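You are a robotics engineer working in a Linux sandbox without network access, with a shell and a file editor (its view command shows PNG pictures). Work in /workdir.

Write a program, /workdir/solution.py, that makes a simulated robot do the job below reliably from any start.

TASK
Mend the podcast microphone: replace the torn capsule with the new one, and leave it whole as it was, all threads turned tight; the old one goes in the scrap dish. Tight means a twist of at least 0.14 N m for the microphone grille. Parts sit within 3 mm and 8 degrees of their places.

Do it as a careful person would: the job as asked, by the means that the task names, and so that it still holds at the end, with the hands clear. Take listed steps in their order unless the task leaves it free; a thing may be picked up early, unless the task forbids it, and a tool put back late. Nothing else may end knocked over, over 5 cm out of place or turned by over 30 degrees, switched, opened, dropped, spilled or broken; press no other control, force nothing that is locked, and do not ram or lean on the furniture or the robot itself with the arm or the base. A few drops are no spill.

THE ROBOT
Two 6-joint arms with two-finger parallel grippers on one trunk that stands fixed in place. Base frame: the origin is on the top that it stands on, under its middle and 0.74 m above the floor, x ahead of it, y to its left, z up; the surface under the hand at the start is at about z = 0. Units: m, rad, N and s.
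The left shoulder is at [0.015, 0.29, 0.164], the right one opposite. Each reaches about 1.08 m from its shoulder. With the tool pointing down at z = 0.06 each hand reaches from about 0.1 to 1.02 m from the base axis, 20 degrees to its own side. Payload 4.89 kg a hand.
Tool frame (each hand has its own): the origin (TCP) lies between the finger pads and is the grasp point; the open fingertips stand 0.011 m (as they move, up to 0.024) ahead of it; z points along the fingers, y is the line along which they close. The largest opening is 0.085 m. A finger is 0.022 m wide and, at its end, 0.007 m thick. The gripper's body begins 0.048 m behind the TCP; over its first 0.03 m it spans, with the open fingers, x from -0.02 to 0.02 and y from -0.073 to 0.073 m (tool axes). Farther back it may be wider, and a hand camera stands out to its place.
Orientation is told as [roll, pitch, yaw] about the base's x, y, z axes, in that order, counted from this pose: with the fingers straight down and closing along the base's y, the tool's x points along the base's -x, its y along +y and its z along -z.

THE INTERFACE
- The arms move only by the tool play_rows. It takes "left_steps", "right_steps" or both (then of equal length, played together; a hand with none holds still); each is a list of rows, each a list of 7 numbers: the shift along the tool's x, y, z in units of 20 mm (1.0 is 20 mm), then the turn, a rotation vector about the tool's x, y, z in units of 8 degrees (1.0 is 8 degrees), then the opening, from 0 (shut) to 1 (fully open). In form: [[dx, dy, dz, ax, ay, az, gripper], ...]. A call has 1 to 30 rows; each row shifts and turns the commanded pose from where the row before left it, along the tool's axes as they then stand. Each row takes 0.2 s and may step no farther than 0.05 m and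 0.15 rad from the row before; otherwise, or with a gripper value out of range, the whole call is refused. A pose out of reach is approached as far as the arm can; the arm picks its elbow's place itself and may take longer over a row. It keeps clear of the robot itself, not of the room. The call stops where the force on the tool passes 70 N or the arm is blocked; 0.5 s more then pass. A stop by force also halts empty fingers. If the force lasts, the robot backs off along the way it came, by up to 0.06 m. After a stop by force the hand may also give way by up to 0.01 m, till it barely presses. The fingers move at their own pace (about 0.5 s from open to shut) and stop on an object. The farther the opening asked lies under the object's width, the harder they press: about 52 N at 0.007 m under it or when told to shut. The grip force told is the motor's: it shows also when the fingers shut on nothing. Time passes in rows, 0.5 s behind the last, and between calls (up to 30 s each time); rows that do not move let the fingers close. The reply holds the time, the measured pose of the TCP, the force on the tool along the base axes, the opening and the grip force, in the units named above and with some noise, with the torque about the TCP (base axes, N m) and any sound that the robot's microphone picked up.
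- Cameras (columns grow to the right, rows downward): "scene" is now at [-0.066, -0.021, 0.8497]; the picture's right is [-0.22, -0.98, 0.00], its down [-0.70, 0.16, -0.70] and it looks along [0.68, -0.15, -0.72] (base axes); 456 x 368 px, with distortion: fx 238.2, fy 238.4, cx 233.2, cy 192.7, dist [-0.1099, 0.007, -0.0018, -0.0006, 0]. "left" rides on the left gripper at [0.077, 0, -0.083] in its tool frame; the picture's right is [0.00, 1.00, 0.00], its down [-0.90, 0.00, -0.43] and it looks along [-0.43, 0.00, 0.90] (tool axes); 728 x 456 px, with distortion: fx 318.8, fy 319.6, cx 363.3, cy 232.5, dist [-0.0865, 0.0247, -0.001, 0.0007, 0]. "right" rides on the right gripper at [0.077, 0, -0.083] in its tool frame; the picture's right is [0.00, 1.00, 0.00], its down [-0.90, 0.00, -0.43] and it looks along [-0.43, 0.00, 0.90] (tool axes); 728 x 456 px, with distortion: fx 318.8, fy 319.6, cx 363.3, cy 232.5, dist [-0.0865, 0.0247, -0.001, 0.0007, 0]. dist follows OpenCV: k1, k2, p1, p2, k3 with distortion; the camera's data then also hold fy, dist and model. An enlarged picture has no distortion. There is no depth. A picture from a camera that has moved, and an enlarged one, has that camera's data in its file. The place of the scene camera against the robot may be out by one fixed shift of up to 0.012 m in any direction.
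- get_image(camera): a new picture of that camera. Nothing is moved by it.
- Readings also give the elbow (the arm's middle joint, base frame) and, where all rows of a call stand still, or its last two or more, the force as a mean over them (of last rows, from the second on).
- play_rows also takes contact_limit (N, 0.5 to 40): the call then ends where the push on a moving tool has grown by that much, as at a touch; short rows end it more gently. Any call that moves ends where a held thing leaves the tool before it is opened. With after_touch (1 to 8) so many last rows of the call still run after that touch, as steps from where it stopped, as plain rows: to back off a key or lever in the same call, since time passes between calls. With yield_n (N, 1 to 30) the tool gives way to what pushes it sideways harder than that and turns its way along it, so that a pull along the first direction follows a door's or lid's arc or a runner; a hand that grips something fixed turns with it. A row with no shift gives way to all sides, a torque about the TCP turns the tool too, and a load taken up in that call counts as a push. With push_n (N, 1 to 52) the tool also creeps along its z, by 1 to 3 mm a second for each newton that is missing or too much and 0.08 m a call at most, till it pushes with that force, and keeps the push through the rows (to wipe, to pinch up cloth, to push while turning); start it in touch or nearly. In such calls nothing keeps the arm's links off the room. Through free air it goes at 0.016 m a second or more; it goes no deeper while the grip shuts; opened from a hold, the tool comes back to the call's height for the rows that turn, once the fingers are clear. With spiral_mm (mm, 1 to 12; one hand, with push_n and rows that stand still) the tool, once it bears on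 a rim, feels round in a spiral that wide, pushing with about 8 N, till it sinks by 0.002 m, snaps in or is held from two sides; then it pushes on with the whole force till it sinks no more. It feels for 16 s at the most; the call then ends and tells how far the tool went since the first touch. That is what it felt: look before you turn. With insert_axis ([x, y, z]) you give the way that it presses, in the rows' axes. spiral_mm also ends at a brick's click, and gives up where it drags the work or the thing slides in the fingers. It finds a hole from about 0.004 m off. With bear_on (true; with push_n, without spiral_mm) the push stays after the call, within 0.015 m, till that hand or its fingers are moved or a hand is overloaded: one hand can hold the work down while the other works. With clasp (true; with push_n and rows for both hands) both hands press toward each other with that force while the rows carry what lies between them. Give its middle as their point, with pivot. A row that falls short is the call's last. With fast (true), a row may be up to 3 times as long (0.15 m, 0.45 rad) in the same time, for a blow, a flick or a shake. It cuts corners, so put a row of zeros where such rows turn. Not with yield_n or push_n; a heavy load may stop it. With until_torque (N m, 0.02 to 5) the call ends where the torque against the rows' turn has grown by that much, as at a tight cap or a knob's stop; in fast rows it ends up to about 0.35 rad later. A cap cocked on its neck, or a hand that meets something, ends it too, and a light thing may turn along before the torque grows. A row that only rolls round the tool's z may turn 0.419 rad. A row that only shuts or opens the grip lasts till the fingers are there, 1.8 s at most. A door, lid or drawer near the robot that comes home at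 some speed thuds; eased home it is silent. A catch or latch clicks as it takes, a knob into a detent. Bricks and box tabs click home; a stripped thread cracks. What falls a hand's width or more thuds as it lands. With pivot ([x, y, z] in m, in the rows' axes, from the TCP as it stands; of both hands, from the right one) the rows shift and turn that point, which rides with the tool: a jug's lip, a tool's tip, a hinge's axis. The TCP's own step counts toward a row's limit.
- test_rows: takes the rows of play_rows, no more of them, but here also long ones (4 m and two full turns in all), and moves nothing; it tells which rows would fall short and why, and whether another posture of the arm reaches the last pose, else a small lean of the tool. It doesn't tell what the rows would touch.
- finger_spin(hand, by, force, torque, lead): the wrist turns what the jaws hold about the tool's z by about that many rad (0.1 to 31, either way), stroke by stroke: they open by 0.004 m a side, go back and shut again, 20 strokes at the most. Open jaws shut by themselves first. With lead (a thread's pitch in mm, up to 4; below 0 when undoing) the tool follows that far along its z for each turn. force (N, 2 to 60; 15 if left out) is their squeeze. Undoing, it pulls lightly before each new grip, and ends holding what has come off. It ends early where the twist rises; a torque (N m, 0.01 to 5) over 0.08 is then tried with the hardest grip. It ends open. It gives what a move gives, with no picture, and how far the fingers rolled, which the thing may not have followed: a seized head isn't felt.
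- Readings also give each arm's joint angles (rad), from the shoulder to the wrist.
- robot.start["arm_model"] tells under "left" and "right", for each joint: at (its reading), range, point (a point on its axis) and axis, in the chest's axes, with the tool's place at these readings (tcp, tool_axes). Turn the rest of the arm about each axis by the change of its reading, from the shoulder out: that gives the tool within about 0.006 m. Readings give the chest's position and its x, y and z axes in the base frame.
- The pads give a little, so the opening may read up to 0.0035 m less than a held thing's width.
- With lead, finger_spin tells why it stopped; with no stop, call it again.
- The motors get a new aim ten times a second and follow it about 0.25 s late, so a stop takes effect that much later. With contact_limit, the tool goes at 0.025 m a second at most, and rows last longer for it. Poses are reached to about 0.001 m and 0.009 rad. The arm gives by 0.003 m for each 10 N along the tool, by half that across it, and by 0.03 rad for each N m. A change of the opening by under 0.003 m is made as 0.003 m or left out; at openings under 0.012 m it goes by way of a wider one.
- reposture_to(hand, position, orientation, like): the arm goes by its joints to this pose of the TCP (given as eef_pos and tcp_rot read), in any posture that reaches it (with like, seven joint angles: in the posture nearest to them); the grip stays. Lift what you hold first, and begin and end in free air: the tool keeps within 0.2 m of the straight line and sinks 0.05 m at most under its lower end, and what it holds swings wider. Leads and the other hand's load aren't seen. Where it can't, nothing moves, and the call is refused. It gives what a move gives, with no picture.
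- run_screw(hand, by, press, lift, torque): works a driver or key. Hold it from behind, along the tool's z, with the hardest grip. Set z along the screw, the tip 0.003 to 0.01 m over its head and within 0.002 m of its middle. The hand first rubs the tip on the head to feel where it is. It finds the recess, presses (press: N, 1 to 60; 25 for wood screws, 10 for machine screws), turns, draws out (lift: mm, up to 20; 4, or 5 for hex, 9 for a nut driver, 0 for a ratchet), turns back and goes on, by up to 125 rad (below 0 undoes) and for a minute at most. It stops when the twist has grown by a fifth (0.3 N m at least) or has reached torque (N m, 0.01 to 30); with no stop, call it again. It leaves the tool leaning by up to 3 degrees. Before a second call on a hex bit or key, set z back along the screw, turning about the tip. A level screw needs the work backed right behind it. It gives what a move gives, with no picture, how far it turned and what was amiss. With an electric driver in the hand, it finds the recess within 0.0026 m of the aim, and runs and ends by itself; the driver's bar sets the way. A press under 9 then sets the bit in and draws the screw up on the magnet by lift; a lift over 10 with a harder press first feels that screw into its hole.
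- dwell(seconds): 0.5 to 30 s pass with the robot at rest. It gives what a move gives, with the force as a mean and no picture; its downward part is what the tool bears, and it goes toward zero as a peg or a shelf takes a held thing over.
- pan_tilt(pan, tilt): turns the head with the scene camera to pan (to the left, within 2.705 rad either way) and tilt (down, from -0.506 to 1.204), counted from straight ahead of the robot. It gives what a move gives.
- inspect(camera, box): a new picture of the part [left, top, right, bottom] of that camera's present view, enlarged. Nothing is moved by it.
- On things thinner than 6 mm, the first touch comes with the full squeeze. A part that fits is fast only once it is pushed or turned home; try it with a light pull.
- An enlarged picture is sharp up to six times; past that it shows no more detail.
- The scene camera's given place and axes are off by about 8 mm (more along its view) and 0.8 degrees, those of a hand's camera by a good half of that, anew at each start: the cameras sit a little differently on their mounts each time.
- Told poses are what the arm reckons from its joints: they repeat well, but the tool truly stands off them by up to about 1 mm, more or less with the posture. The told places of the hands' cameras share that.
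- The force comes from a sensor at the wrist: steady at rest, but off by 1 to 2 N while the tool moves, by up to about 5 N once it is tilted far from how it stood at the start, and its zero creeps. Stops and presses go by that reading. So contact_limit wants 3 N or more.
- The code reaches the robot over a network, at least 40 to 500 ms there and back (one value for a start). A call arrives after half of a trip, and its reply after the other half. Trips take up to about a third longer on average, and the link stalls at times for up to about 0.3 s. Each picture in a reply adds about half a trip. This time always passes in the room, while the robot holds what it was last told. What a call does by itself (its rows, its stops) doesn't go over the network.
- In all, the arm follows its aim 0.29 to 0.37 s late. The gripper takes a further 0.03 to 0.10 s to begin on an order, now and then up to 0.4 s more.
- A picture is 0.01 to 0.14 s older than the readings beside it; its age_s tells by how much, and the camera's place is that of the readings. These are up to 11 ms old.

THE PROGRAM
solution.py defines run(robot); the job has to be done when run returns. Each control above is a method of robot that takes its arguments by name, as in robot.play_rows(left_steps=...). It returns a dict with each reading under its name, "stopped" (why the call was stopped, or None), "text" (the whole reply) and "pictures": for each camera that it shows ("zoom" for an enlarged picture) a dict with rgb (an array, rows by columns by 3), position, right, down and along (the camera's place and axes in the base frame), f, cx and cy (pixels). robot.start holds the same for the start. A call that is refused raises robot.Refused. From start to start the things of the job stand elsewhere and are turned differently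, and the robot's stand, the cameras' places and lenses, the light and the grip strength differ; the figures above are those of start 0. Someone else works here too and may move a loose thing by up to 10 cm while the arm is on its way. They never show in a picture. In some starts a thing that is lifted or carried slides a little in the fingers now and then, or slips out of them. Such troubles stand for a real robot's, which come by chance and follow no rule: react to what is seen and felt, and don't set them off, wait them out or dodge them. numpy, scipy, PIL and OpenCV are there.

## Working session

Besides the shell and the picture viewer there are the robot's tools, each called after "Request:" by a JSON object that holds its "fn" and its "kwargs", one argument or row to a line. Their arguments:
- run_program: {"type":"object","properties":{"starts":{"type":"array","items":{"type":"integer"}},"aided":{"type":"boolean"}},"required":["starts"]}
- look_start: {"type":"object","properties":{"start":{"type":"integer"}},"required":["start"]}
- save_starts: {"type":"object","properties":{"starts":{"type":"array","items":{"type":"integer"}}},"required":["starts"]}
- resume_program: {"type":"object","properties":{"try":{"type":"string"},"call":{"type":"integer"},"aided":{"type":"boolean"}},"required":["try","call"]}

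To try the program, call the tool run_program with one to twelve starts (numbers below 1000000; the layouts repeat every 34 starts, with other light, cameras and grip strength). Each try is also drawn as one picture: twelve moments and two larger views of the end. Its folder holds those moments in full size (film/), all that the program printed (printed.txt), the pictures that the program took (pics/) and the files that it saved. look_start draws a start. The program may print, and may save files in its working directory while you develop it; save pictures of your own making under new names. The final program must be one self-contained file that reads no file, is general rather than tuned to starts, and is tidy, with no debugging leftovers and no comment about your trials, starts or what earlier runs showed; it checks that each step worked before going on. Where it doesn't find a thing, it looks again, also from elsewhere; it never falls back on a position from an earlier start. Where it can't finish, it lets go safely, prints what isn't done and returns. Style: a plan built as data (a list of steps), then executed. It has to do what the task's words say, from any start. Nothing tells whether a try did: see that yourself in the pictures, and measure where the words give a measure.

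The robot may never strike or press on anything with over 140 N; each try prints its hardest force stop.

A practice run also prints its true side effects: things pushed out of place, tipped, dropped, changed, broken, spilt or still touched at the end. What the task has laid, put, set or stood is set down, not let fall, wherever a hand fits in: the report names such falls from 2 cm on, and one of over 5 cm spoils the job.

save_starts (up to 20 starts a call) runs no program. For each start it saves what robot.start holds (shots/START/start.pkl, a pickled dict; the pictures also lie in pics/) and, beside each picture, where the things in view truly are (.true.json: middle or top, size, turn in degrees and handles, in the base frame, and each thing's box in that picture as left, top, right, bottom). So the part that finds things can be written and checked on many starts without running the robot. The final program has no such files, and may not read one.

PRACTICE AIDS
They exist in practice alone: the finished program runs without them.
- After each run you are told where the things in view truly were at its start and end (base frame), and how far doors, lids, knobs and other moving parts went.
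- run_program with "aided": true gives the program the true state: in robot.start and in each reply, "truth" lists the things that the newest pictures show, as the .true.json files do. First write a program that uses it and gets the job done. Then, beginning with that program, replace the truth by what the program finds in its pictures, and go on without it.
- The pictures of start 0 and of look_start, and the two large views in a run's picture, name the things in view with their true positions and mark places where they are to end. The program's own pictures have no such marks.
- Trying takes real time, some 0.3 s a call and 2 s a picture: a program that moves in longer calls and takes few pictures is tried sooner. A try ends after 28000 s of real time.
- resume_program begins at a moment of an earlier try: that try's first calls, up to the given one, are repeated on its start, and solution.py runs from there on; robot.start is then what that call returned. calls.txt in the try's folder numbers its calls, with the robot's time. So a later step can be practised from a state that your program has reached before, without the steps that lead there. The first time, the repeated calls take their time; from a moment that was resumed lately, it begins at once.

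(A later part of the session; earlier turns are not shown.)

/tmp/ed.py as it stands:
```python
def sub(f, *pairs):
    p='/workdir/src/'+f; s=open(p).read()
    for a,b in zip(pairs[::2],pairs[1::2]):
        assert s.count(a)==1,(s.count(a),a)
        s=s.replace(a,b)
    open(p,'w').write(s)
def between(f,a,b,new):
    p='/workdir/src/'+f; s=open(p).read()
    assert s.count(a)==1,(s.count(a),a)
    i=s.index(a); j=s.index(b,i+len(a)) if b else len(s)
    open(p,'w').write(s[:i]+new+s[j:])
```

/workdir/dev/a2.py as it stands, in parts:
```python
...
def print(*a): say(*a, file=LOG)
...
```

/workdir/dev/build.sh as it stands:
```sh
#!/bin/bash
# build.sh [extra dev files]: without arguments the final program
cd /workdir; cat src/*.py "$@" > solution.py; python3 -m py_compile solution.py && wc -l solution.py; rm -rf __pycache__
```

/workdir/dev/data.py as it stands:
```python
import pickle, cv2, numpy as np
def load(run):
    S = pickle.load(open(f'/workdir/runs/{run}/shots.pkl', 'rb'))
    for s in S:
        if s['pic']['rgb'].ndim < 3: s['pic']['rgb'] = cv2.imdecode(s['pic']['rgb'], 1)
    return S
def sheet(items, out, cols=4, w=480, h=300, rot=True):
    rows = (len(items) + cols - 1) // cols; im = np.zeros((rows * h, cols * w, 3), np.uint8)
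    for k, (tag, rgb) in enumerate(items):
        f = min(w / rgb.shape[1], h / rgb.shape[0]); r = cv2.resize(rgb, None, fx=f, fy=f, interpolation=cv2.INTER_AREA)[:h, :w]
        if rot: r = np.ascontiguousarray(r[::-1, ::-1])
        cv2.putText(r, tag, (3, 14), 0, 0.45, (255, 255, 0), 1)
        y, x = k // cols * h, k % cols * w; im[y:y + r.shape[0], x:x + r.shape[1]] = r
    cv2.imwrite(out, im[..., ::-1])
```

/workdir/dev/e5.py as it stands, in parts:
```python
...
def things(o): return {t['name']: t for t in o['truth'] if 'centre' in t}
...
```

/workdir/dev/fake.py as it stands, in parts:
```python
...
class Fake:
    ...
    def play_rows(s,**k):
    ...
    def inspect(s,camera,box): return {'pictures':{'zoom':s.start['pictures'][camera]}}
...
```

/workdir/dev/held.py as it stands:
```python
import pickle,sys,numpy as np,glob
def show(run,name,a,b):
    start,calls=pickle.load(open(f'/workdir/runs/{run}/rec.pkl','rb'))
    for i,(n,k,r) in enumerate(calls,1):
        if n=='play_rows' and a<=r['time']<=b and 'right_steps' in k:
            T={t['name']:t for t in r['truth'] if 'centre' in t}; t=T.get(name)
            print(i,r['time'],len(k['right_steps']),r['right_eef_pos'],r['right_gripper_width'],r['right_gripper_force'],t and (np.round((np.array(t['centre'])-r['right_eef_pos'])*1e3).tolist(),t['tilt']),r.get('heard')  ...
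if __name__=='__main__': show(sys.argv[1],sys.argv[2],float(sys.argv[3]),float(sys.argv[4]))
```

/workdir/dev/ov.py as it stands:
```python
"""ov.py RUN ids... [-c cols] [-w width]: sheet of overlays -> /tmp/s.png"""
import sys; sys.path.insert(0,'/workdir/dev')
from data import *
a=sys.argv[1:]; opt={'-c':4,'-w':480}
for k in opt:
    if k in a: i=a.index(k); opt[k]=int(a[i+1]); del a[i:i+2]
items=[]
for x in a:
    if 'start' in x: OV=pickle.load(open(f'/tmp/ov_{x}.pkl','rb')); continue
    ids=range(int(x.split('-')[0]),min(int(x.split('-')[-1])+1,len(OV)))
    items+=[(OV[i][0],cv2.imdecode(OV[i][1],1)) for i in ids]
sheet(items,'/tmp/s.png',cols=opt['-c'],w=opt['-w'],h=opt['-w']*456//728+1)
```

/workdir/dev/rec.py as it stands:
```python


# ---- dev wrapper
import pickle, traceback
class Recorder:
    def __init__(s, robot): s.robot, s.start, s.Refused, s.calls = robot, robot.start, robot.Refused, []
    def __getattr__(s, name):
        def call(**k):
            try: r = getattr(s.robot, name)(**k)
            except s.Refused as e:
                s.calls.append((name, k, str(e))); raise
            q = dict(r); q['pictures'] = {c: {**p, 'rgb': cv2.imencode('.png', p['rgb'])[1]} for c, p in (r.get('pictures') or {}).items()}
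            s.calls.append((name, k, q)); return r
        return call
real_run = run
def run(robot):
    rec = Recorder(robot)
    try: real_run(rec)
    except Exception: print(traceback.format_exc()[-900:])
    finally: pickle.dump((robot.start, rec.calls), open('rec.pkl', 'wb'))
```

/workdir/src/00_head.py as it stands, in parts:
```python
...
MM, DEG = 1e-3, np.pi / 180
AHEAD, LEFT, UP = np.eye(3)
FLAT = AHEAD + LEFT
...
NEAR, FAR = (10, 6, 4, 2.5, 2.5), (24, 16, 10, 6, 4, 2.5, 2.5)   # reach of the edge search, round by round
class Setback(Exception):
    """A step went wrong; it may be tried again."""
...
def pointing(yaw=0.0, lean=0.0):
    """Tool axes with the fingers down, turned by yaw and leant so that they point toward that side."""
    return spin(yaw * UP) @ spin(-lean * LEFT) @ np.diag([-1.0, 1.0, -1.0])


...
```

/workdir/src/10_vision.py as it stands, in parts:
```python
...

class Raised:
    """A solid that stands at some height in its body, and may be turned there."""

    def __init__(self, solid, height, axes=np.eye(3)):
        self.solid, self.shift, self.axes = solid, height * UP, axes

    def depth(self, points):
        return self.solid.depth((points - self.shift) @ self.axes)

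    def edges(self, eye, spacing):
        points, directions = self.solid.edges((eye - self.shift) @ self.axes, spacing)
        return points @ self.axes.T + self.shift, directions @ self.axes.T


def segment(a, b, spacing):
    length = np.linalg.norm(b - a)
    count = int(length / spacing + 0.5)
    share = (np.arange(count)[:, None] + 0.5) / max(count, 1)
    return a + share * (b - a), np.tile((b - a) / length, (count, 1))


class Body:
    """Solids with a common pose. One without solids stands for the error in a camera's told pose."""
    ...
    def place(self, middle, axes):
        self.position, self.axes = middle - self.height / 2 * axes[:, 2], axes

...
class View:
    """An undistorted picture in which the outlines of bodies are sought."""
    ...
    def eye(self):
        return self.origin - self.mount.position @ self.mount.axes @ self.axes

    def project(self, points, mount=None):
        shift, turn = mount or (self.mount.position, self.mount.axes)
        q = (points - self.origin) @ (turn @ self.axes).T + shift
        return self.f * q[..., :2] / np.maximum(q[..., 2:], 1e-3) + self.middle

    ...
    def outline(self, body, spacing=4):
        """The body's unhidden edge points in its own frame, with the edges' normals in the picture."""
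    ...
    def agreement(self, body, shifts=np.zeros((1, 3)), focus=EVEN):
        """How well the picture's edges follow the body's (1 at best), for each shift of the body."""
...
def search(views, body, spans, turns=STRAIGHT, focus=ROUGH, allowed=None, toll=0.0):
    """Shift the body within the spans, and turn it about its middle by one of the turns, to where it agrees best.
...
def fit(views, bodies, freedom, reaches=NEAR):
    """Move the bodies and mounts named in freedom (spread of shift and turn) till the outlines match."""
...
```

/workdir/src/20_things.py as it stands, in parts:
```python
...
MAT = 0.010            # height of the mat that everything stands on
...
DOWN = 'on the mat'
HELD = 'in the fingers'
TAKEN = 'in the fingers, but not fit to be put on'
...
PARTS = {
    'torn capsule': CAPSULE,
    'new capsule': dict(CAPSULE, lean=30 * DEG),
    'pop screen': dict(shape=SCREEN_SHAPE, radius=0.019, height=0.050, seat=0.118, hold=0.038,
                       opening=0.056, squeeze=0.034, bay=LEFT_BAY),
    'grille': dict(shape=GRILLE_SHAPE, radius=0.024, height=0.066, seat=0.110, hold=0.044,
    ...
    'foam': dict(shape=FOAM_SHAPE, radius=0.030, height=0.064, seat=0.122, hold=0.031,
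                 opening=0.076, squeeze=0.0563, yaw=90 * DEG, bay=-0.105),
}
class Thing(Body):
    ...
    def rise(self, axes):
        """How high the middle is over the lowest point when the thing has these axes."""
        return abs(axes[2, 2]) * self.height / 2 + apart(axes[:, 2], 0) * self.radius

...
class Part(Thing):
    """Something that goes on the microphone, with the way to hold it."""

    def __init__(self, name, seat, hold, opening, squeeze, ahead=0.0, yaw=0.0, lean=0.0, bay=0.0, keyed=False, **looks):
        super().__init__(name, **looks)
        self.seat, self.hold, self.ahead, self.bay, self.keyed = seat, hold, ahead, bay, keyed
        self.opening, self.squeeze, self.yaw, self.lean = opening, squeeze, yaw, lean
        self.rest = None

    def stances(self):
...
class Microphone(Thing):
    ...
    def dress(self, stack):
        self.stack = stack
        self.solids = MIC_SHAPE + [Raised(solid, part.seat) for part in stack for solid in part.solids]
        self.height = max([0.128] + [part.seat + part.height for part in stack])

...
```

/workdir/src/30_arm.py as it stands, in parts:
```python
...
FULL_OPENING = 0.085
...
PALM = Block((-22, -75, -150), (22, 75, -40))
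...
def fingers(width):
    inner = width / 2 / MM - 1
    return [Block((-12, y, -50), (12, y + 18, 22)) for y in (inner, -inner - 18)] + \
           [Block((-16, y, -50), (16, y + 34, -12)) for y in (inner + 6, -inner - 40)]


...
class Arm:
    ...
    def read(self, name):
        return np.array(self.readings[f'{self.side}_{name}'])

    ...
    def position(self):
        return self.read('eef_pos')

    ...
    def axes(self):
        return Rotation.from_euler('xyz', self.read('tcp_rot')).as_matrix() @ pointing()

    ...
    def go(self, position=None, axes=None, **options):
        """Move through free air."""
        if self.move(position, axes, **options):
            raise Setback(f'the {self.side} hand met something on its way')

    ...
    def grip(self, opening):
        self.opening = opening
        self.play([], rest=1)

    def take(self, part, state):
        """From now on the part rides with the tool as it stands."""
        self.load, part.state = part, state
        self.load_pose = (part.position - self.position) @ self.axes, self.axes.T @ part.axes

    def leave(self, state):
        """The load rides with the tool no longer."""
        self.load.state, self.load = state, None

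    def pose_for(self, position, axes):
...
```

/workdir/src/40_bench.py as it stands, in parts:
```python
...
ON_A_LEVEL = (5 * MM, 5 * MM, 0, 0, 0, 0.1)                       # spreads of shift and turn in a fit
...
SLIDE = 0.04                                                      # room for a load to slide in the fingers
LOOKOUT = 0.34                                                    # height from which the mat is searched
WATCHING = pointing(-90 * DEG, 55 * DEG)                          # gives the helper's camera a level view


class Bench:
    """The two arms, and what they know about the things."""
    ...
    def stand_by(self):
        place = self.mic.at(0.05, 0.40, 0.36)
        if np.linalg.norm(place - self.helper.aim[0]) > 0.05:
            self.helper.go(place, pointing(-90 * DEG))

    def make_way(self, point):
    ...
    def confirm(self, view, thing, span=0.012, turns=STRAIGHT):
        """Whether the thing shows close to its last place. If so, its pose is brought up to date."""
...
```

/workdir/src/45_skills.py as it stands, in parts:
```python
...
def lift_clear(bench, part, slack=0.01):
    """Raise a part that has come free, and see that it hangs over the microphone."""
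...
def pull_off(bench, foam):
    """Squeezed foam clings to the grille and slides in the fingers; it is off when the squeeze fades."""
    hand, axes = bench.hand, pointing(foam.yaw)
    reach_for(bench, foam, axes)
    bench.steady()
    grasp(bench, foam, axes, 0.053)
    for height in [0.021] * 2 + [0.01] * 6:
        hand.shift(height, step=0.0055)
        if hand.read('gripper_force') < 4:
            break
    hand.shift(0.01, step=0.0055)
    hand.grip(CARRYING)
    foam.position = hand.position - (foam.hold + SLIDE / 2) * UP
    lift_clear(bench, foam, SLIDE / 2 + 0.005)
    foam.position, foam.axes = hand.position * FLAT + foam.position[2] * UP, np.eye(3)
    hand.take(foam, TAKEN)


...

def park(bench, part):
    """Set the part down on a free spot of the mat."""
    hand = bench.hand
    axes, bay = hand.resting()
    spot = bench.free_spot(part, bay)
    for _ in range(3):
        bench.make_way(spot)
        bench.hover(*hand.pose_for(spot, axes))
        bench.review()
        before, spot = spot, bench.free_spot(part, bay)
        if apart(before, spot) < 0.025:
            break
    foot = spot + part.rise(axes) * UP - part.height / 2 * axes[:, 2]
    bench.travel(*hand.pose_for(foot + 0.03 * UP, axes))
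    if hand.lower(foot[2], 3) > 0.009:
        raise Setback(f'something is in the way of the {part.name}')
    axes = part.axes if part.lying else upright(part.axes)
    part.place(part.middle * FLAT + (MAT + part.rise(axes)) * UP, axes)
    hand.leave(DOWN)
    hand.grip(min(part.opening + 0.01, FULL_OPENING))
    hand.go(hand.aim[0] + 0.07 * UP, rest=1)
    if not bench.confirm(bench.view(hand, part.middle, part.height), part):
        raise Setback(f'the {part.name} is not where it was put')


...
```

```bash
cd /workdir; rm -rf dev/src_036; cp -r src dev/src_036; python3 - <<'E'
exec(open('dev/ed.py').read())
between('10_vision.py','class Raised:','def segment(','''class Raised:
    """A solid that stands at some height in its body, and may be turned or squashed there."""

    def __init__(self, solid, height, axes=np.eye(3)):
        self.solid, self.shift, self.axes, self.back = solid, height * UP, axes, np.linalg.inv(axes)

    def depth(self, points):
        return self.solid.depth((points - self.shift) @ self.back.T)

    def edges(self, eye, spacing):
        points, directions = self.solid.edges((eye - self.shift) @ self.back.T, spacing)
        return points @ self.axes.T + self.shift, directions @ self.axes.T


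''')
sub('20_things.py',
"""    def __init__(self, name, seat, hold, opening, squeeze, ahead=0.0, yaw=0.0, lean=0.0, bay=0.0, keyed=False, **looks):
        super().__init__(name, **looks)
        self.seat, self.hold, self.ahead, self.bay, self.keyed = seat, hold, ahead, bay, keyed
        self.opening, self.squeeze, self.yaw, self.lean = opening, squeeze, yaw, lean
        self.rest = None
""","""    def __init__(self, name, shape, seat, hold, opening, squeeze, ahead=0.0, yaw=0.0, lean=0.0, bay=0.0,
                 keyed=False, soft=False, **looks):
        super().__init__(name, shape, **looks)
        self.shape, self.keyed, self.soft = shape, keyed, soft
        self.seat, self.hold, self.ahead, self.bay = seat, hold, ahead, bay
        self.opening, self.squeeze, self.yaw, self.lean = opening, squeeze, yaw, lean
        self.rest = None

    def squash(self, way, width):
        \"\"\"A soft part gets no wider than this in the given direction.\"\"\"
        way, dent = way @ self.axes, max(1 - width / (2 * self.radius), 0) * self.soft
        self.solids = [Raised(solid, 0, np.eye(3) - dent * np.outer(way, way)) for solid in self.shape]
""",
"opening=0.076, squeeze=0.0563, yaw=90 * DEG, bay=-0.105),","opening=0.076, squeeze=0.0563, yaw=90 * DEG, bay=-0.105, soft=True),")
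sub('30_arm.py',
"""        self.load_pose = (part.position - self.position) @ self.axes, self.axes.T @ part.axes
""","""        self.load_pose = (part.position - self.position) @ self.axes, self.axes.T @ part.axes
        part.squash(self.axes[:, 1], self.width)
""",
"""        self.load.state, self.load = state, None
""","""        self.load.solids, self.load.state, self.load = self.load.shape, state, None
""")
E
cat > dev/sq.py <<'E'
import pickle,sys,glob,cv2,numpy as np
src=''.join(open(f).read() for f in sorted(glob.glob('/workdir/src/*.py'))); exec(src)
np.set_printoptions(precision=1,suppress=True,floatmode='fixed',linewidth=200)
for f in sorted(glob.glob('/tmp/views_036_start6*.pkl')):
    V=pickle.load(open(f,'rb'))
    for a,b in zip(V,V[1:]):
        if a['who'][:1]==['measure'] and b['who'][:1]==['measure'] and a['side']=='right' and b['side']=='left' and a['things']['foam'][2] in (HELD,TAKEN):
            p,ax,w=a['arms']['right']; t=a['truth']['foam windscreen']
            views=[]
            for v in (a,b):
                m=Body(); m.position,m.axes=v['mount']
                views.append(View({**v['pic'],'rgb':cv2.imdecode(v['pic']['rgb'],1)},m,[Body([PALM,*fingers(w)],p,ax)]))
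            out=[]
            for d in (0.06-w,-0.001,0,0.001,0.002):
                foam=Part('foam',**PARTS['foam']); foam.place(np.array(t['centre']),np.eye(3)); foam.squash(ax[:,1],w+d)
                search(views,foam,(0.004,0.003,0.004)); fit(views,[foam],{foam:(3*MM,3*MM,3*MM,0,0,0)},NEAR[1:])
                out.append(f"{views[0].agreement(foam)[0]:.2f}/{views[1].agreement(foam)[0]:.2f} {((foam.middle-t['centre'])@ax[:,1])*1e3:+.1f}")
            print(f[-8:-4],w,' | '.join(out))
E
timeout 550 python3 dev/sq.py
```

```text
rt60 0.0439 0.38/0.39 -0.1 | 0.38/0.36 -3.5 | 0.42/0.36 -4.1 | 0.39/0.36 -3.6 | 0.45/0.40 -3.9
rt60 0.0568 0.77/0.66 -1.3 | 0.74/0.72 -0.3 | 0.81/0.74 -1.3 | 0.83/0.74 -1.0 | 0.82/0.67 -0.8
rt60 0.0568 0.56/0.87 -0.0 | 0.69/0.86 -0.3 | 0.76/0.87 -0.9 | 0.87/0.86 -1.1 | 0.85/0.85 -1.1
rt61 0.0451 0.23/0.29 +3.1 | 0.79/0.86 -0.2 | 0.83/0.81 +0.2 | 0.84/0.77 +0.2 | 0.66/0.70 +0.2
rt61 0.0568 0.61/0.83 +1.4 | 0.75/0.85 +0.7 | 0.81/0.85 +0.1 | 0.78/0.85 +0.2 | 0.67/0.84 +0.8
rt61 0.0563 0.60/0.79 +1.8 | 0.78/0.89 +0.2 | 0.86/0.90 +0.3 | 0.86/0.90 +0.5 | 0.71/0.90 +1.1
rt61 0.0563 0.62/0.79 +2.0 | 0.87/0.83 +0.3 | 0.88/0.91 +0.4 | 0.86/0.84 +0.5 | 0.59/0.83 +1.1
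rt62 0.0456 0.37/0.29 -4.2 | 0.79/0.82 +0.4 | 0.83/0.78 +0.1 | 0.81/0.69 -0.3 | 0.74/0.65 -0.1
rt62 0.0556 0.58/0.83 -2.6 | 0.81/0.84 -0.7 | 0.76/0.84 -0.8 | 0.74/0.84 -1.2 | 0.64/0.84 -1.7
rt62 0.0552 0.64/0.92 -2.9 | 0.76/0.92 -0.4 | 0.86/0.92 -0.9 | 0.83/0.92 -1.2 | 0.72/0.92 -1.6
rt63 0.0472 0.41/0.34 -3.9 | 0.83/0.89 +0.6 | 0.83/0.88 +0.6 | 0.79/0.86 +0.3 | 0.55/0.77 -0.4
rt63 0.0569 0.56/0.86 +0.3 | 0.81/0.88 -0.2 | 0.82/0.88 -0.2 | 0.71/0.87 +0.3 | 0.64/0.87 +0.8
rt63 0.0566 0.67/0.91 -2.3 | 0.82/0.92 -1.1 | 0.86/0.92 -0.7 | 0.69/0.92 -1.2 | 0.63/0.91 +0.4
rt64 0.0456 0.18/0.25 +3.6 | 0.81/0.64 +0.5 | 0.84/0.64 +0.6 | 0.84/0.62 +0.6 | 0.73/0.56 +0.4
rt64 0.0563 0.63/0.64 -2.0 | 0.81/0.60 -0.6 | 0.81/0.63 -0.5 | 0.80/0.63 -0.6 | 0.75/0.46 -0.2
rt64 0.0563 0.45/0.85 +0.4 | 0.76/0.87 +0.8 | 0.83/0.89 +0.4 | 0.83/0.87 +0.4 | 0.65/0.90 -0.2
rt65 0.046 0.21/0.27 -2.0 | 0.76/0.88 -0.1 | 0.78/0.83 -0.3 | 0.77/0.80 -0.3 | 0.62/0.71 +0.7
rt65 0.0568 0.59/0.88 -0.7 | 0.70/0.87 -0.6 | 0.76/0.88 +0.1 | 0.77/0.87 +0.2 | 0.75/0.87 +0.4
rt65 0.0568 0.55/0.87 +1.6 | 0.63/0.89 +1.3 | 0.80/0.89 +0.4 | 0.79/0.89 +0.7 | 0.66/0.88 +1.1
rt65 0.0568 0.52/0.83 +1.7 | 0.66/0.86 +1.0 | 0.76/0.86 +0.4 | 0.74/0.86 +0.7 | 0.57/0.85 +1.2
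rt65 0.0568 0.63/0.87 -0.2 | 0.68/0.87 -0.3 | 0.74/0.87 +0.1 | 0.76/0.87 +0.5 | 0.74/0.87 +0.5
rt65 0.0568 0.56/0.89 +0.4 | 0.62/0.90 -1.2 | 0.71/0.90 -0.8 | 0.81/0.90 -0.4 | 0.76/0.90 -0.1
rt66 0.0441 0.28/0.36 +3.0 | 0.77/0.80 +0.6 | 0.78/0.85 +0.1 | 0.81/0.83 +0.1 | 0.81/0.74 +0.4
rt66 0.0573 0.72/0.81 -0.1 | 0.76/0.88 +0.3 | 0.80/0.88 -0.2 | 0.78/0.88 +0.1 | 0.74/0.88 -0.0
rt66 0.0569 0.62/0.89 +0.0 | 0.67/0.90 -1.4 | 0.80/0.90 -1.0 | 0.82/0.90 -0.6 | 0.76/0.90 -1.0
rt67 0.0464 0.29/0.25 -4.4 | 0.71/0.86 -0.9 | 0.74/0.87 -0.4 | 0.74/0.84 -0.4 | 0.65/0.77 -0.3
rt67 0.0569 0.65/0.87 -1.3 | 0.79/0.86 -0.9 | 0.81/0.87 -0.6 | 0.79/0.88 -0.7 | 0.73/0.87 -0.8
rt67 0.0569 0.65/0.92 -1.6 | 0.67/0.92 -1.5 | 0.85/0.91 -0.6 | 0.83/0.92 -0.6 | 0.72/0.92 -1.1
rt68 0.0441 0.17/0.27 +4.0 | 0.77/0.85 -0.7 | 0.80/0.83 -0.5 | 0.84/0.78 -0.4 | 0.78/0.69 +0.1
rt68 0.0567 0.52/0.85 +1.9 | 0.71/0.87 +0.1 | 0.76/0.86 +0.6 | 0.71/0.86 +0.8 | 0.64/0.86 +1.4
rt68 0.0567 0.56/0.75 +1.9 | 0.81/0.90 +0.2 | 0.80/0.90 +0.6 | 0.72/0.89 +0.2 | 0.54/0.89 -0.3
rt68 0.0567 0.54/0.85 +2.1 | 0.77/0.88 +0.3 | 0.77/0.88 +0.7 | 0.64/0.87 +1.2 | 0.53/0.86 +1.6
rt68 0.0563 0.58/0.57 +1.6 | 0.71/0.89 +0.1 | 0.80/0.89 +0.5 | 0.71/0.89 +0.8 | 0.59/0.88 +1.3
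```

```bash
cd /workdir; python3 dev/ov.py 036_start60 13 14 -c 2 -w 700; python3 dev/held.py 036_start60 'foam windscreen' 70 110
```

```text
41 74.7 17 [0.591, -0.0159, 0.1626] 0.0764 0.1 ([1.0, 1.0, 1.0], 0)  
42 76.8 1 [0.5927, -0.0162, 0.1641] 0.0572 26.8 ([-2.0, 1.0, 1.0], 0)  
43 78.4 4 [0.5916, -0.0168, 0.1754] 0.0572 25.3 ([-2.0, 1.0, -1.0], 0)  
44 80.1 4 [0.592, -0.0163, 0.1976] 0.0572 26.7 ([-2.0, 1.0, -5.0], 0)  
45 81.3 2 [0.5916, -0.0165, 0.2084] 0.0572 25.6 ([-2.0, 2.0, -5.0], 1)  
46 82.6 2 [0.5913, -0.0167, 0.2173] 0.0572 26.0 ([-1.0, 2.0, -6.0], 1)  
47 83.9 2 [0.5909, -0.0159, 0.2341] 0.052 1.0 ([-4.0, 2.0, -9.0], 1)  
48 85.1 2 [0.5909, -0.0157, 0.2445] 0.052 1.1 ([-4.0, 1.0, -9.0], 1)  
49 86.9 1 [0.5908, -0.0157, 0.2445] 0.0439 3.4 ([-7.0, -1.0, -26.0], 1)  stopped in row 1 (right hand): the held thing left
53 92.7 4 [0.5905, -0.0158, 0.2719] 0.0439 2.9 ([-7.0, -1.0, -26.0], 1)  
56 97.1 7 [0.4486, -0.1233, 0.2771] 0.0439 3.1 ([-7.0, -1.0, -27.0], 2)  
57 98.4 2 [0.4479, -0.122, 0.2773] 0.0439 2.7 ([-6.0, -1.0, -27.0], 2)  
59 101.6 8 [0.4493, -0.1214, 0.0907] 0.0439 2.6 ([-6.0, -2.0, -27.0], 2)  
60 103.7 7 [0.4491, -0.1218, 0.0696] 0.0436 2.7 ([-6.0, -1.0, -26.0], 0)  stopped in row 7 (right hand): the force on the to
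61 105.0 3 [0.4492, -0.1217, 0.0665] 0.0436 2.8 ([-6.0, -1.0, -24.0], 0)  stopped in row 3 (right hand): the force on the to
62 106.2 2 [0.4493, -0.1219, 0.0649] 0.0436 2.5 ([-6.0, -1.0, -22.0], 0)  stopped in row 2 (right hand): the force on the to
63 107.7 1 [0.4493, -0.1219, 0.065] 0.0848 0.1 ([-6.0, -1.0, -23.0], 0)  
64 109.1 3 [0.449, -0.1219, 0.1351] 0.0848 0.1 ([-6.0, -1.0, -93.0], 0)  
```

View /tmp/s.png

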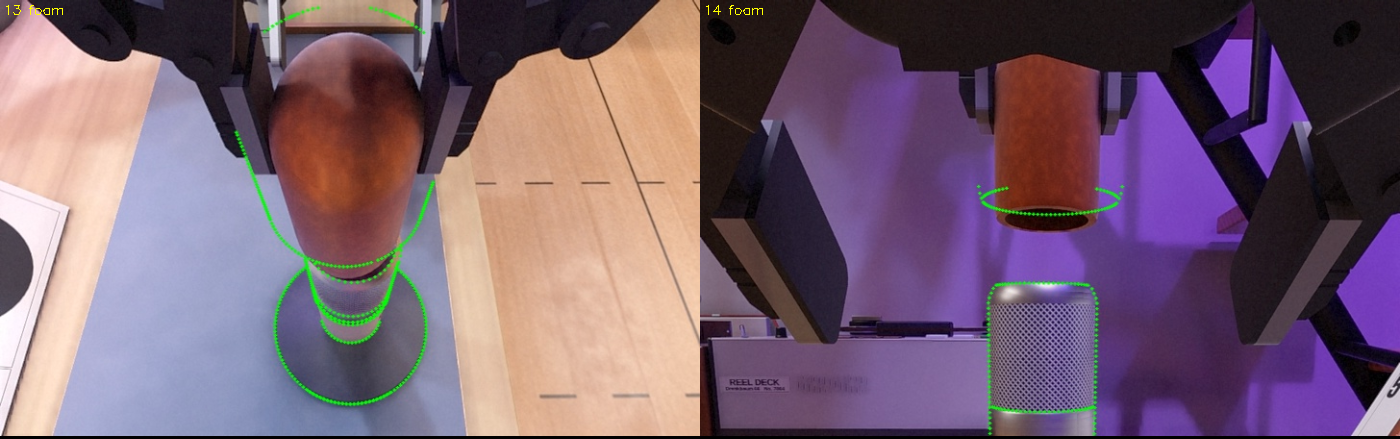

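```bash
cd /workdir; cat > dev/fq.py <<'E'
import pickle,glob,numpy as np,collections
A=[];B=collections.defaultdict(list)
for f in sorted(glob.glob('/workdir/runs/0[23]*_start*/rec.pkl')):
    try: start,calls=pickle.load(open(f,'rb'))
    except Exception as e: continue
    rows=[(i,k,r) for i,(nm,k,r) in enumerate(calls,1) if nm=='play_rows' and isinstance(r,dict) and 'truth' in r and 'right_steps' in k]
    g=lambda r:next(((np.array(u['centre'])-r['right_eef_pos'])*1e3 for u in r['truth'] if 'foam' in u['name'] and 'centre' in u),None)
    for (i,k,r),(i2,k2,r2) in zip(rows,rows[1:]):
        a,b=g(r),g(r2)
        if a is None or b is None or np.linalg.norm(a)>45: continue
        o,o2=k['right_steps'][-1][6]*85,k2['right_steps'][-1][6]*85
        if abs(o-53)<.1 and o2<50: A.append((f.split('/')[3],a.round().tolist(),(b-a).round().tolist(),r['right_gripper_force']))
        if abs(o-o2)<.1 and o<58 and r['right_gripper_force']<8 and not k2.get('contact_limit'): B[round(o)].append((r2['right_gripper_force'],(b-a)[2],np.hypot(*a[:2])))
print(len(A)); print([x for x in A if np.abs(x[2]).max()>2]); print(np.percentile([x[3] for x in A],[0,5,50,95]), np.percentile([x[1][2] for x in A],[0,5,50,95]))
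for o,v in B.items():
    v=np.array(v); print(o,len(v),'force',np.percentile(v[:,0],[0,1,5,50]),'slides',(v[:,1]<-4).sum(),'side',np.percentile(v[:,2],[50,90,100]).round())
E
timeout 550 python3 dev/fq.py
```

```text
59
[('024_start1', [0.0, -0.0, -34.0], [0.0, -0.0, -3.0], 1.3), ('024_start3', [-0.0, -0.0, -2.0], [0.0, 0.0, -7.0], 1.1), ('025_start30', [0.0, -0.0, -9.0], [-1.0, 0.0, -3.0], 2.6), ('028_start35', [1.0, -1.0, -14.0], [0.0, -2.0, -12.0], 1.1), ('028_start39', [-1.0, 0.0, -2.0], [0.0, 0.0, -15.0], 1.8), ('035_start101', [0.0, -0.0, -3.0], [0.0, 0.0, -13.0], 1.2), ('036_start60', [-4.0, 1.0, -9.0], [-3.0, -2.0, -18.0], 1.1), ('036_start63', [0.0, -0.0, -11.0], [-0.0, -1.0, -15.0], 1.3)]
[0.2 0.9 1.3 1.9] [-34.  -19.1  -8.   -3. ]
44 72 force [2.3   2.442 2.6   3.55 ] slides 0 side [1. 1. 2.]
56 537 force [0.1   0.336 0.6   1.2  ] slides 8 side [1. 2. 5.]
52 5 force [0.7   0.712 0.76  1.5  ] slides 0 side [0. 1. 1.]
53 46 force [0.6  0.69 0.9  1.3 ] slides 3 side [1. 2. 5.]
49 57 force [0.    0.728 1.38  2.   ] slides 2 side [1. 1. 2.]
46 158 force [1.6 1.7 2.  2.9] slides 0 side [1. 3. 7.]
```

```bash
cd /workdir; cat > dev/cling_try.py <<'E'
import numpy as np
VARIANT = 'V'
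def run(robot):
    def at(r): return next(np.array(t['centre']) for t in r['truth'] if 'foam' in t['name'])
    r = robot.play_rows(right_steps=[[0, 0, 0, 0, 0, 0, 0.046 / 0.085]]); a = at(r)
    seq = {'full': [[85]] + [[85] * 2] * 6, 'staged': [[54], [61], [85], [85] * 2], 'slow': [list(range(49, 86, 3)), [85] * 2, [85] * 2]}[VARIANT]
    for ws in seq:
        r = robot.play_rows(right_steps=[[0, 0, 0, 0, 0, 0, w / 85] for w in ws])
        print(r['time'], r['right_gripper_width'], r['right_gripper_force'], ((at(r) - a) * 1e3).round())
E
sed "s/VARIANT = 'V'/VARIANT = 'full'/" dev/cling_try.py > solution.py
```

```text
(no output)
```

Request:
{"fn": "resume_program", "kwargs": {
  "try": "036_start65",
  "call": 61,
  "aided": true
}}

```text
start 65: the program ran to its end; ended at 114 s after 8 calls; force stops 0; side effects: none; picture: runs/039_start65/film.png
truly, at the start (base frame, m): foam windscreen middle [0.59, -0.115, 0.164], turned 90.0 degrees; new capsule middle [0.62, 0.085, 0.045], turned 90.0 degrees; microphone grille middle [0.59, -0.115, 0.153], turned 90.0 degrees; scrap dish top [0.61, -0.315, 0.014], turned 90.0 degrees; scrap dish middle [0.61, -0.315, 0.021], turned 90.0 degrees; microphone leaflet middle [0.239, -0.202, 0.133], turned 91.0 degrees; podcast microphone middle [0.59, -0.115, 0.074], turned 90.0 degrees; podcast microphone tray middle [0.52, -0.115, 0.016], turned 90.0 degrees; reel deck zero button middle [0.592, -0.775, 0.154], slid to -0.0 (shut 0.0, open 0.002)
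truly, at the end (base frame, m): foam windscreen middle [0.458, -0.215, 0.042], turned 79.0 degrees; new capsule middle [0.62, 0.085, 0.045], turned 90.0 degrees; microphone grille middle [0.589, -0.115, 0.153], turned 90.0 degrees; scrap dish top [0.61, -0.315, 0.014], turned 90.0 degrees; podcast microphone tray middle [0.52, -0.115, 0.016], turned 90.0 degrees; podcast microphone middle [0.589, -0.115, 0.074], turned 90.0 degrees; scrap dish middle [0.61, -0.315, 0.021], turned 90.0 degrees; microphone leaflet middle [0.239, -0.202, 0.133], turned 91.0 degrees
truly, parts that move: reel deck zero button slides from 0 (shut) to 2 (open) mm: -0 at the start, -0 to -0 on the way, -0 at the end
106.3 0.0852 0.0 [14.  6. 11.]
107.5 0.0852 0.1 [13.  6. 11.]
108.8 0.0852 0.1 [13.  6. -2.]
110.1 0.0852 0.0 [13.  6. -2.]
111.3 0.0852 0.0 [13.  6. -2.]
112.5 0.0852 0.0 [13.  6. -2.]
113.7 0.0852 0.1 [13.  6. -2.]
```

```bash
cd /workdir; sed "s/VARIANT = 'V'/VARIANT = 'staged'/" dev/cling_try.py > solution.py
```

```text
(no output)
```

Request:
{"fn": "resume_program", "kwargs": {
  "try": "036_start65",
  "call": 61,
  "aided": true
}}

```text
start 65: the program ran to its end; ended at 110 s after 5 calls; force stops 0; side effects: none; picture: runs/040_start65/film.png
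truly, at the start (base frame, m): foam windscreen middle [0.59, -0.115, 0.164], turned 90.0 degrees; new capsule middle [0.62, 0.085, 0.045], turned 90.0 degrees; microphone grille middle [0.59, -0.115, 0.153], turned 90.0 degrees; scrap dish top [0.61, -0.315, 0.014], turned 90.0 degrees; scrap dish middle [0.61, -0.315, 0.021], turned 90.0 degrees; microphone leaflet middle [0.239, -0.202, 0.133], turned 91.0 degrees; podcast microphone middle [0.59, -0.115, 0.074], turned 90.0 degrees; podcast microphone tray middle [0.52, -0.115, 0.016], turned 90.0 degrees; reel deck zero button middle [0.592, -0.775, 0.154], slid to -0.0 (shut 0.0, open 0.002)
truly, at the end (base frame, m): foam windscreen middle [0.458, -0.215, 0.042], turned 79.0 degrees; new capsule middle [0.62, 0.085, 0.045], turned 90.0 degrees; microphone grille middle [0.589, -0.115, 0.153], turned 90.0 degrees; podcast microphone tray middle [0.52, -0.115, 0.016], turned 90.0 degrees; podcast microphone middle [0.589, -0.115, 0.074], turned 90.0 degrees; scrap dish middle [0.61, -0.315, 0.021], turned 90.0 degrees; microphone leaflet middle [0.239, -0.202, 0.133], turned 91.0 degrees
truly, parts that move: reel deck zero button slides from 0 (shut) to 2 (open) mm: -0 at the start, -0 to -0 on the way, -0 at the end
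106.1 0.0544 1.2 [0. 4. 2.]
107.4 0.0612 0.1 [1. 5. 3.]
108.6 0.0852 0.0 [13.  5. 11.]
109.8 0.0852 0.0 [13.  6. -2.]
```

```bash
cd /workdir; cat > solution.py <<'E'
import numpy as np, pickle
def run(robot):
    out = []
    for k in range(4):
        r = robot.play_rows(right_steps=[[0, 0, 0, 0, 0, 0, 1]] * (1 if k < 2 else 3))
        z = robot.inspect(camera='right', box=[68, 0, 660, 370])
        out.append((r, z)); print(r['time'], [t['centre'] for t in r['truth'] if 'foam' in t['name']])
    pickle.dump(out, open('cl.pkl', 'wb'))
E
```

```text
(no output)
```

Request:
{"fn": "resume_program", "kwargs": {
  "try": "036_start65",
  "call": 61,
  "aided": true
}}

```text
start 65: the program ran to its end; ended at 110 s after 8 calls; force stops 0; side effects: none; picture: runs/041_start65/film.png
truly, at the start (base frame, m): foam windscreen middle [0.59, -0.115, 0.164], turned 90.0 degrees; new capsule middle [0.62, 0.085, 0.045], turned 90.0 degrees; microphone grille middle [0.59, -0.115, 0.153], turned 90.0 degrees; scrap dish top [0.61, -0.315, 0.014], turned 90.0 degrees; scrap dish middle [0.61, -0.315, 0.021], turned 90.0 degrees; microphone leaflet middle [0.239, -0.202, 0.133], turned 91.0 degrees; podcast microphone middle [0.59, -0.115, 0.074], turned 90.0 degrees; podcast microphone tray middle [0.52, -0.115, 0.016], turned 90.0 degrees; reel deck zero button middle [0.592, -0.775, 0.154], slid to -0.0 (shut 0.0, open 0.002)
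truly, at the end (base frame, m): foam windscreen middle [0.458, -0.215, 0.042], turned 79.0 degrees; new capsule middle [0.62, 0.085, 0.045], turned 90.0 degrees; microphone grille middle [0.589, -0.115, 0.153], turned 90.0 degrees; podcast microphone tray middle [0.52, -0.115, 0.016], turned 90.0 degrees; podcast microphone middle [0.589, -0.115, 0.074], turned 90.0 degrees; scrap dish middle [0.61, -0.315, 0.021], turned 90.0 degrees; microphone leaflet middle [0.239, -0.202, 0.133], turned 91.0 degrees
truly, parts that move: reel deck zero button slides from 0 (shut) to 2 (open) mm: -0 at the start, -0 to -0 on the way, -0 at the end
105.3 [[0.459, -0.216, 0.055]]
106.5 [[0.458, -0.216, 0.055]]
108.2 [[0.458, -0.215, 0.042]]
109.8 [[0.458, -0.215, 0.042]]
```

```bash
cd /workdir; cat > dev/cl.py <<'E'
import pickle,sys,glob,cv2,numpy as np
src=''.join(open(f).read() for f in sorted(glob.glob('/workdir/src/*.py'))); exec(src)
V=pickle.load(open('/tmp/views_036_start65.pkl','rb')); m=Body(); m.position,m.axes=[v for v in V if v['side']=='right'][-1]['mount']
ims=[]
for r,z in pickle.load(open(sorted(glob.glob('/workdir/runs/*/cl.pkl'))[-1],'rb')):
    p=np.array(r['right_eef_pos']); ax=Rotation.from_euler('xyz',r['right_tcp_rot']).as_matrix()@pointing()
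    view=View(z['pictures']['zoom'],m,[Body([PALM,*fingers(0.085)],p,ax)])
    for span in (0.012,0.02):
        foam=Part('foam',**PARTS['foam']); foam.position=p*FLAT+MAT*UP
        search([view],foam,span*FLAT); fit([view],[foam],{foam:ON_A_LEVEL})
        t=[t['centre'] for t in r['truth'] if 'foam' in t['name']][0]
        print(span,round(view.agreement(foam)[0],2),((foam.middle-t)*1e3).round(1))
    im=(255*(view.rgb/255.)**0.7).astype(np.uint8); l,n=view.outline(foam,5)
    for u,v in view.project(l@foam.axes.T+foam.position): cv2.circle(im,(int(u),int(v)),1,(0,255,0),-1)
    ims.append(im)
cv2.imwrite('/tmp/s.png',np.hstack([ims[0],ims[-1]])[...,::-1])
E
python3 dev/cl.py
```

```text
0.012 0.77 [  0.    1.6 -13. ]
0.02 0.77 [  0.    1.6 -13. ]
0.012 0.77 [  0.7   1.4 -13. ]
0.02 0.77 [  0.7   1.4 -13. ]
0.012 0.81 [ 0.3 -0.3 -0. ]
0.02 0.81 [ 0.4 -0.3 -0. ]
0.012 0.81 [ 0.3 -0.3 -0. ]
0.02 0.81 [ 0.3 -0.3  0. ]
```

View /tmp/s.png

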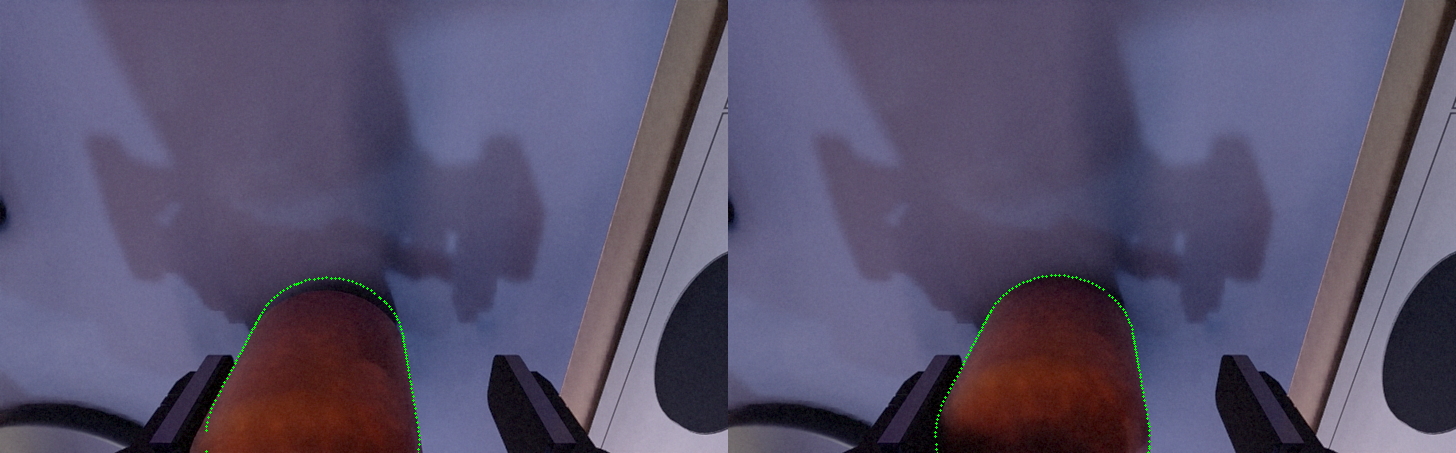

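```bash
cd /workdir; python3 - <<'E'
exec(open('dev/ed.py').read())
sub('45_skills.py',
"""    hand.leave(DOWN)
    hand.grip(min(part.opening + 0.01, FULL_OPENING))
    hand.go(hand.aim[0] + 0.07 * UP, rest=1)
    if not bench.confirm(bench.view(hand, part.middle, part.height), part):
        raise Setback(f'the {part.name} is not where it was put')
""","""    release(bench, part)
    if not bench.confirm(bench.view(hand, part.middle, part.height), part):
        raise Setback(f'the {part.name} is not where it was put')
""",
"""def park(bench, part):
""","""def release(bench, part):
    \"\"\"Open the fingers and rise. A part may cling to a pad, so first a gap has to show on both of its sides.\"\"\"
    hand = bench.hand
    hand.leave(DOWN)
    hand.grip(min(part.opening + 0.01, FULL_OPENING))
    for _ in range(4):
        bench.confirm(bench.view(hand, part.middle, part.height), part, 0.016)
        aside = (part.middle - hand.position) @ hand.axes[:, 1]
        if abs(aside) < hand.width / 2 - part.radius - 0.003:
            break
        hand.go(hand.aim[0] + np.copysign(0.006, aside) * hand.aim[1][:, 1], rest=4)
    hand.go(hand.aim[0] + 0.07 * UP, rest=1)


def park(bench, part):
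""",
"""    lift_clear(bench, foam, SLIDE / 2 + 0.005)
    foam.position, foam.axes = hand.position * FLAT + foam.position[2] * UP, np.eye(3)
    hand.take(foam, TAKEN)
""","""    lift_clear(bench, foam, SLIDE / 2 + 0.005)
""")
sub('40_bench.py',
"""        place = self.mic.at(0.05, 0.40, 0.36)
        if np.linalg.norm(place - self.helper.aim[0]) > 0.05:
            self.helper.go(place, pointing(-90 * DEG))
""","""        if np.linalg.norm(STAND_BY - self.helper.aim[0]) > 0.05:
            self.helper.go(STAND_BY, pointing(-90 * DEG))
""",
"""WATCHING = pointing(-90 * DEG, 55 * DEG)                          # gives the helper's camera a level view
""","""WATCHING = pointing(-90 * DEG, 55 * DEG)                          # gives the helper's camera a level view
STAND_BY = np.array([0.64, 0.35, 0.43])                           # the helper waits high up, ahead of its shoulder
""")
E
grep -n "def stand_by" -A4 src/40_bench.py; dev/build.sh dev/rec.py; cat dev/fake.py | head -20
```

```text
92:    def stand_by(self):
93-        if np.linalg.norm(STAND_BY - self.helper.aim[0]) > 0.05:
94-            self.helper.go(STAND_BY, pointing(-90 * DEG))
95-
96-    def make_way(self, point):
1397 solution.py
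# dry test: kinematic fake robot with a constant picture, to catch crashes
import pickle, numpy as np
from scipy.spatial.transform import Rotation as R
exec(open('/workdir/solution.py').read().split('# ---- dev wrapper')[0])
class Fake:
    class Refused(Exception): pass
    def __init__(s):
        s.start=pickle.load(open('/workdir/shots/4/start.pkl','rb')); s.r={k:v for k,v in s.start.items() if k!='pictures'}; s.n=0
    def play_rows(s,**k):
        h='left' if 'left_steps' in k else 'right'; p=np.array(s.r[h+'_eef_pos']); A=R.from_euler('xyz',s.r[h+'_tcp_rot']).as_matrix()@pointing()
        assert 1<=len(k[h+'_steps'])<=30
        for row in k[h+'_steps']:
            row=np.array(row); assert np.linalg.norm(row[:3])*.02<=.05
            t=np.linalg.norm(row[3:6])*8*DEG; assert t<=.15 or (t<=.419 and np.abs(row[3:5]).max()<1e-5),row
            p=p+A@row[:3]*.02; A=A@spin(row[3:6]*8*DEG)
        s.r[h+'_eef_pos']=p.tolist(); s.r[h+'_tcp_rot']=R.from_matrix(A@pointing().T).as_euler('xyz').tolist(); s.r[h+'_gripper_width']=row[6]*.085; s.n+=1
        return dict(s.r)
    def inspect(s,camera,box): return {'pictures':{'zoom':s.start['pictures'][camera]}}
f=Fake(); PATIENCE=2; run(f); print(f.n)
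```

```bash
cd /workdir; cat > dev/exp_rel.py <<'E'


def run(robot):
    class W:
        Refused = robot.Refused
        start = dict(robot.start, pictures={s: robot.get_image(camera=s)['pictures'][s] for s in ('left', 'right')})
        def inspect(s, **k): return robot.inspect(**k)
        def play_rows(s, **k):
            r = robot.play_rows(**k)
            print(r['time'], r['right_eef_pos'], r['right_gripper_width'], [t['centre'] for t in r['truth'] if 'foam' in t['name']])
            return r
    bench = Bench(W()); hand, foam = bench.hand, bench.things['foam']
    hand.mount.position = np.array([-0.2, 0.1, 4.7]) * MM
    bench.mic.dress([]); foam.position = hand.position * FLAT + MAT * UP; hand.take(foam, TAKEN)
    release(bench, foam)
    print(bench.confirm(bench.view(hand, foam.middle, foam.height), foam), foam.middle)
E
dev/build.sh dev/exp_rel.py
```

```text
1393 solution.py
```

Request:
{"fn": "resume_program", "kwargs": {
  "try": "036_start65",
  "call": 61,
  "aided": true
}}

```text
start 65: the program ran to its end; ended at 112 s after 10 calls; force stops 0; side effects: none; picture: runs/042_start65/film.png
truly, at the start (base frame, m): foam windscreen middle [0.59, -0.115, 0.164], turned 90.0 degrees; new capsule middle [0.62, 0.085, 0.045], turned 90.0 degrees; microphone grille middle [0.59, -0.115, 0.153], turned 90.0 degrees; scrap dish top [0.61, -0.315, 0.014], turned 90.0 degrees; scrap dish middle [0.61, -0.315, 0.021], turned 90.0 degrees; microphone leaflet middle [0.239, -0.202, 0.133], turned 91.0 degrees; podcast microphone middle [0.59, -0.115, 0.074], turned 90.0 degrees; podcast microphone tray middle [0.52, -0.115, 0.016], turned 90.0 degrees; reel deck zero button middle [0.592, -0.775, 0.154], slid to -0.0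 (shut 0.0, open 0.002)
truly, at the end (base frame, m): foam windscreen middle [0.464, -0.216, 0.042], turned 79.0 degrees; new capsule middle [0.62, 0.085, 0.045], turned 90.0 degrees; microphone grille middle [0.589, -0.115, 0.153], turned 90.0 degrees; scrap dish top [0.61, -0.315, 0.014], turned 90.0 degrees; podcast microphone tray middle [0.52, -0.115, 0.016], turned 90.0 degrees; podcast microphone middle [0.589, -0.115, 0.074], turned 90.0 degrees; scrap dish middle [0.61, -0.315, 0.021], turned 90.0 degrees; microphone leaflet middle [0.239, -0.202, 0.133], turned 91.0 degrees
truly, parts that move: reel deck zero button slides from 0 (shut) to 2 (open) mm: -0 at the start, -0 to -0 on the way, -0 at the end
105.6 [0.4454, -0.2205, 0.05] 0.0852 [[0.459, -0.215, 0.055]]
107.8 [0.4514, -0.2212, 0.05] 0.0852 [[0.464, -0.216, 0.042]]
110.0 [0.4573, -0.2208, 0.0501] 0.0852 [[0.464, -0.216, 0.042]]
111.8 [0.458, -0.2208, 0.1204] 0.0852 [[0.464, -0.216, 0.042]]
True [ 0.46417818 -0.21351921  0.042     ]
```

```bash
cd /workdir; cat dev/exp_lie.py; dev/build.sh dev/exp_lie.py dev/rec.py
```

```text
# ---- experiment
def knock(bench, part, rng):
    hand = bench.hand
    bench.stand_by()
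    for _ in range(3):
        a = rng.uniform(0, 2 * np.pi); d = np.array([np.cos(a), np.sin(a), 0])
        p = part.position * FLAT + (part.top + 0.014) * UP
        hand.opening = 0.0
        bench.travel(p - (part.radius + 0.022) * d + 0.03 * UP, pointing())
        hand.move(p - (part.radius + 0.022) * d)
        hand.move(p + rng.uniform(0.0, 0.012) * d, step=0.02, rest=1)
        hand.move(hand.aim[0] * FLAT + 0.25 * UP, rest=1)
        t = truth_of(bench, part)
        if not t or t['tilt'] > 30: break
        part.position = np.array([*t['centre'][:2], MAT])
    print('KNOCKED', part.name, t and (np.round((t['centre'] - bench.mic.position) * 1e3).tolist(), t['tilt']))

def truth_of(bench, part):
    name = {'pop screen': 'inner pop screen', 'grille': 'microphone grille', 'foam': 'foam windscreen'}[part.name]
    return next((t for t in bench.hand.readings['truth'] if t['name'] == name and 'centre' in t), None)

def run(robot):
    bench, errors = Bench(robot), (Setback, robot.Refused)
    rng = np.random.default_rng(int(robot.start['pictures']['right']['rgb'].sum()))
    if not all(carry_out(bench, step, errors) for step in PLAN[:6]): return
    for name in ('pop screen', 'pop screen', None, 'grille', 'grille', 'foam'):
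        if not name:
            if not carry_out(bench, PLAN[8], errors): return print('FAILED put on')
            continue
        part = bench.things[name]
        knock(bench, part, rng); t0 = bench.hand.readings['time']
        ok = carry_out(bench, Step('get', name, HELD, LOOSE), errors)
        t = truth_of(bench, part)
        print('   ->', ok, round(bench.hand.readings['time'] - t0), 's, tilt', t and t['tilt'])
        if not ok or not t or t['tilt'] > 30: return
        part.state = TAKEN
        carry_out(bench, Step('park', name, DOWN, LOOSE), errors)
1436 solution.py
```

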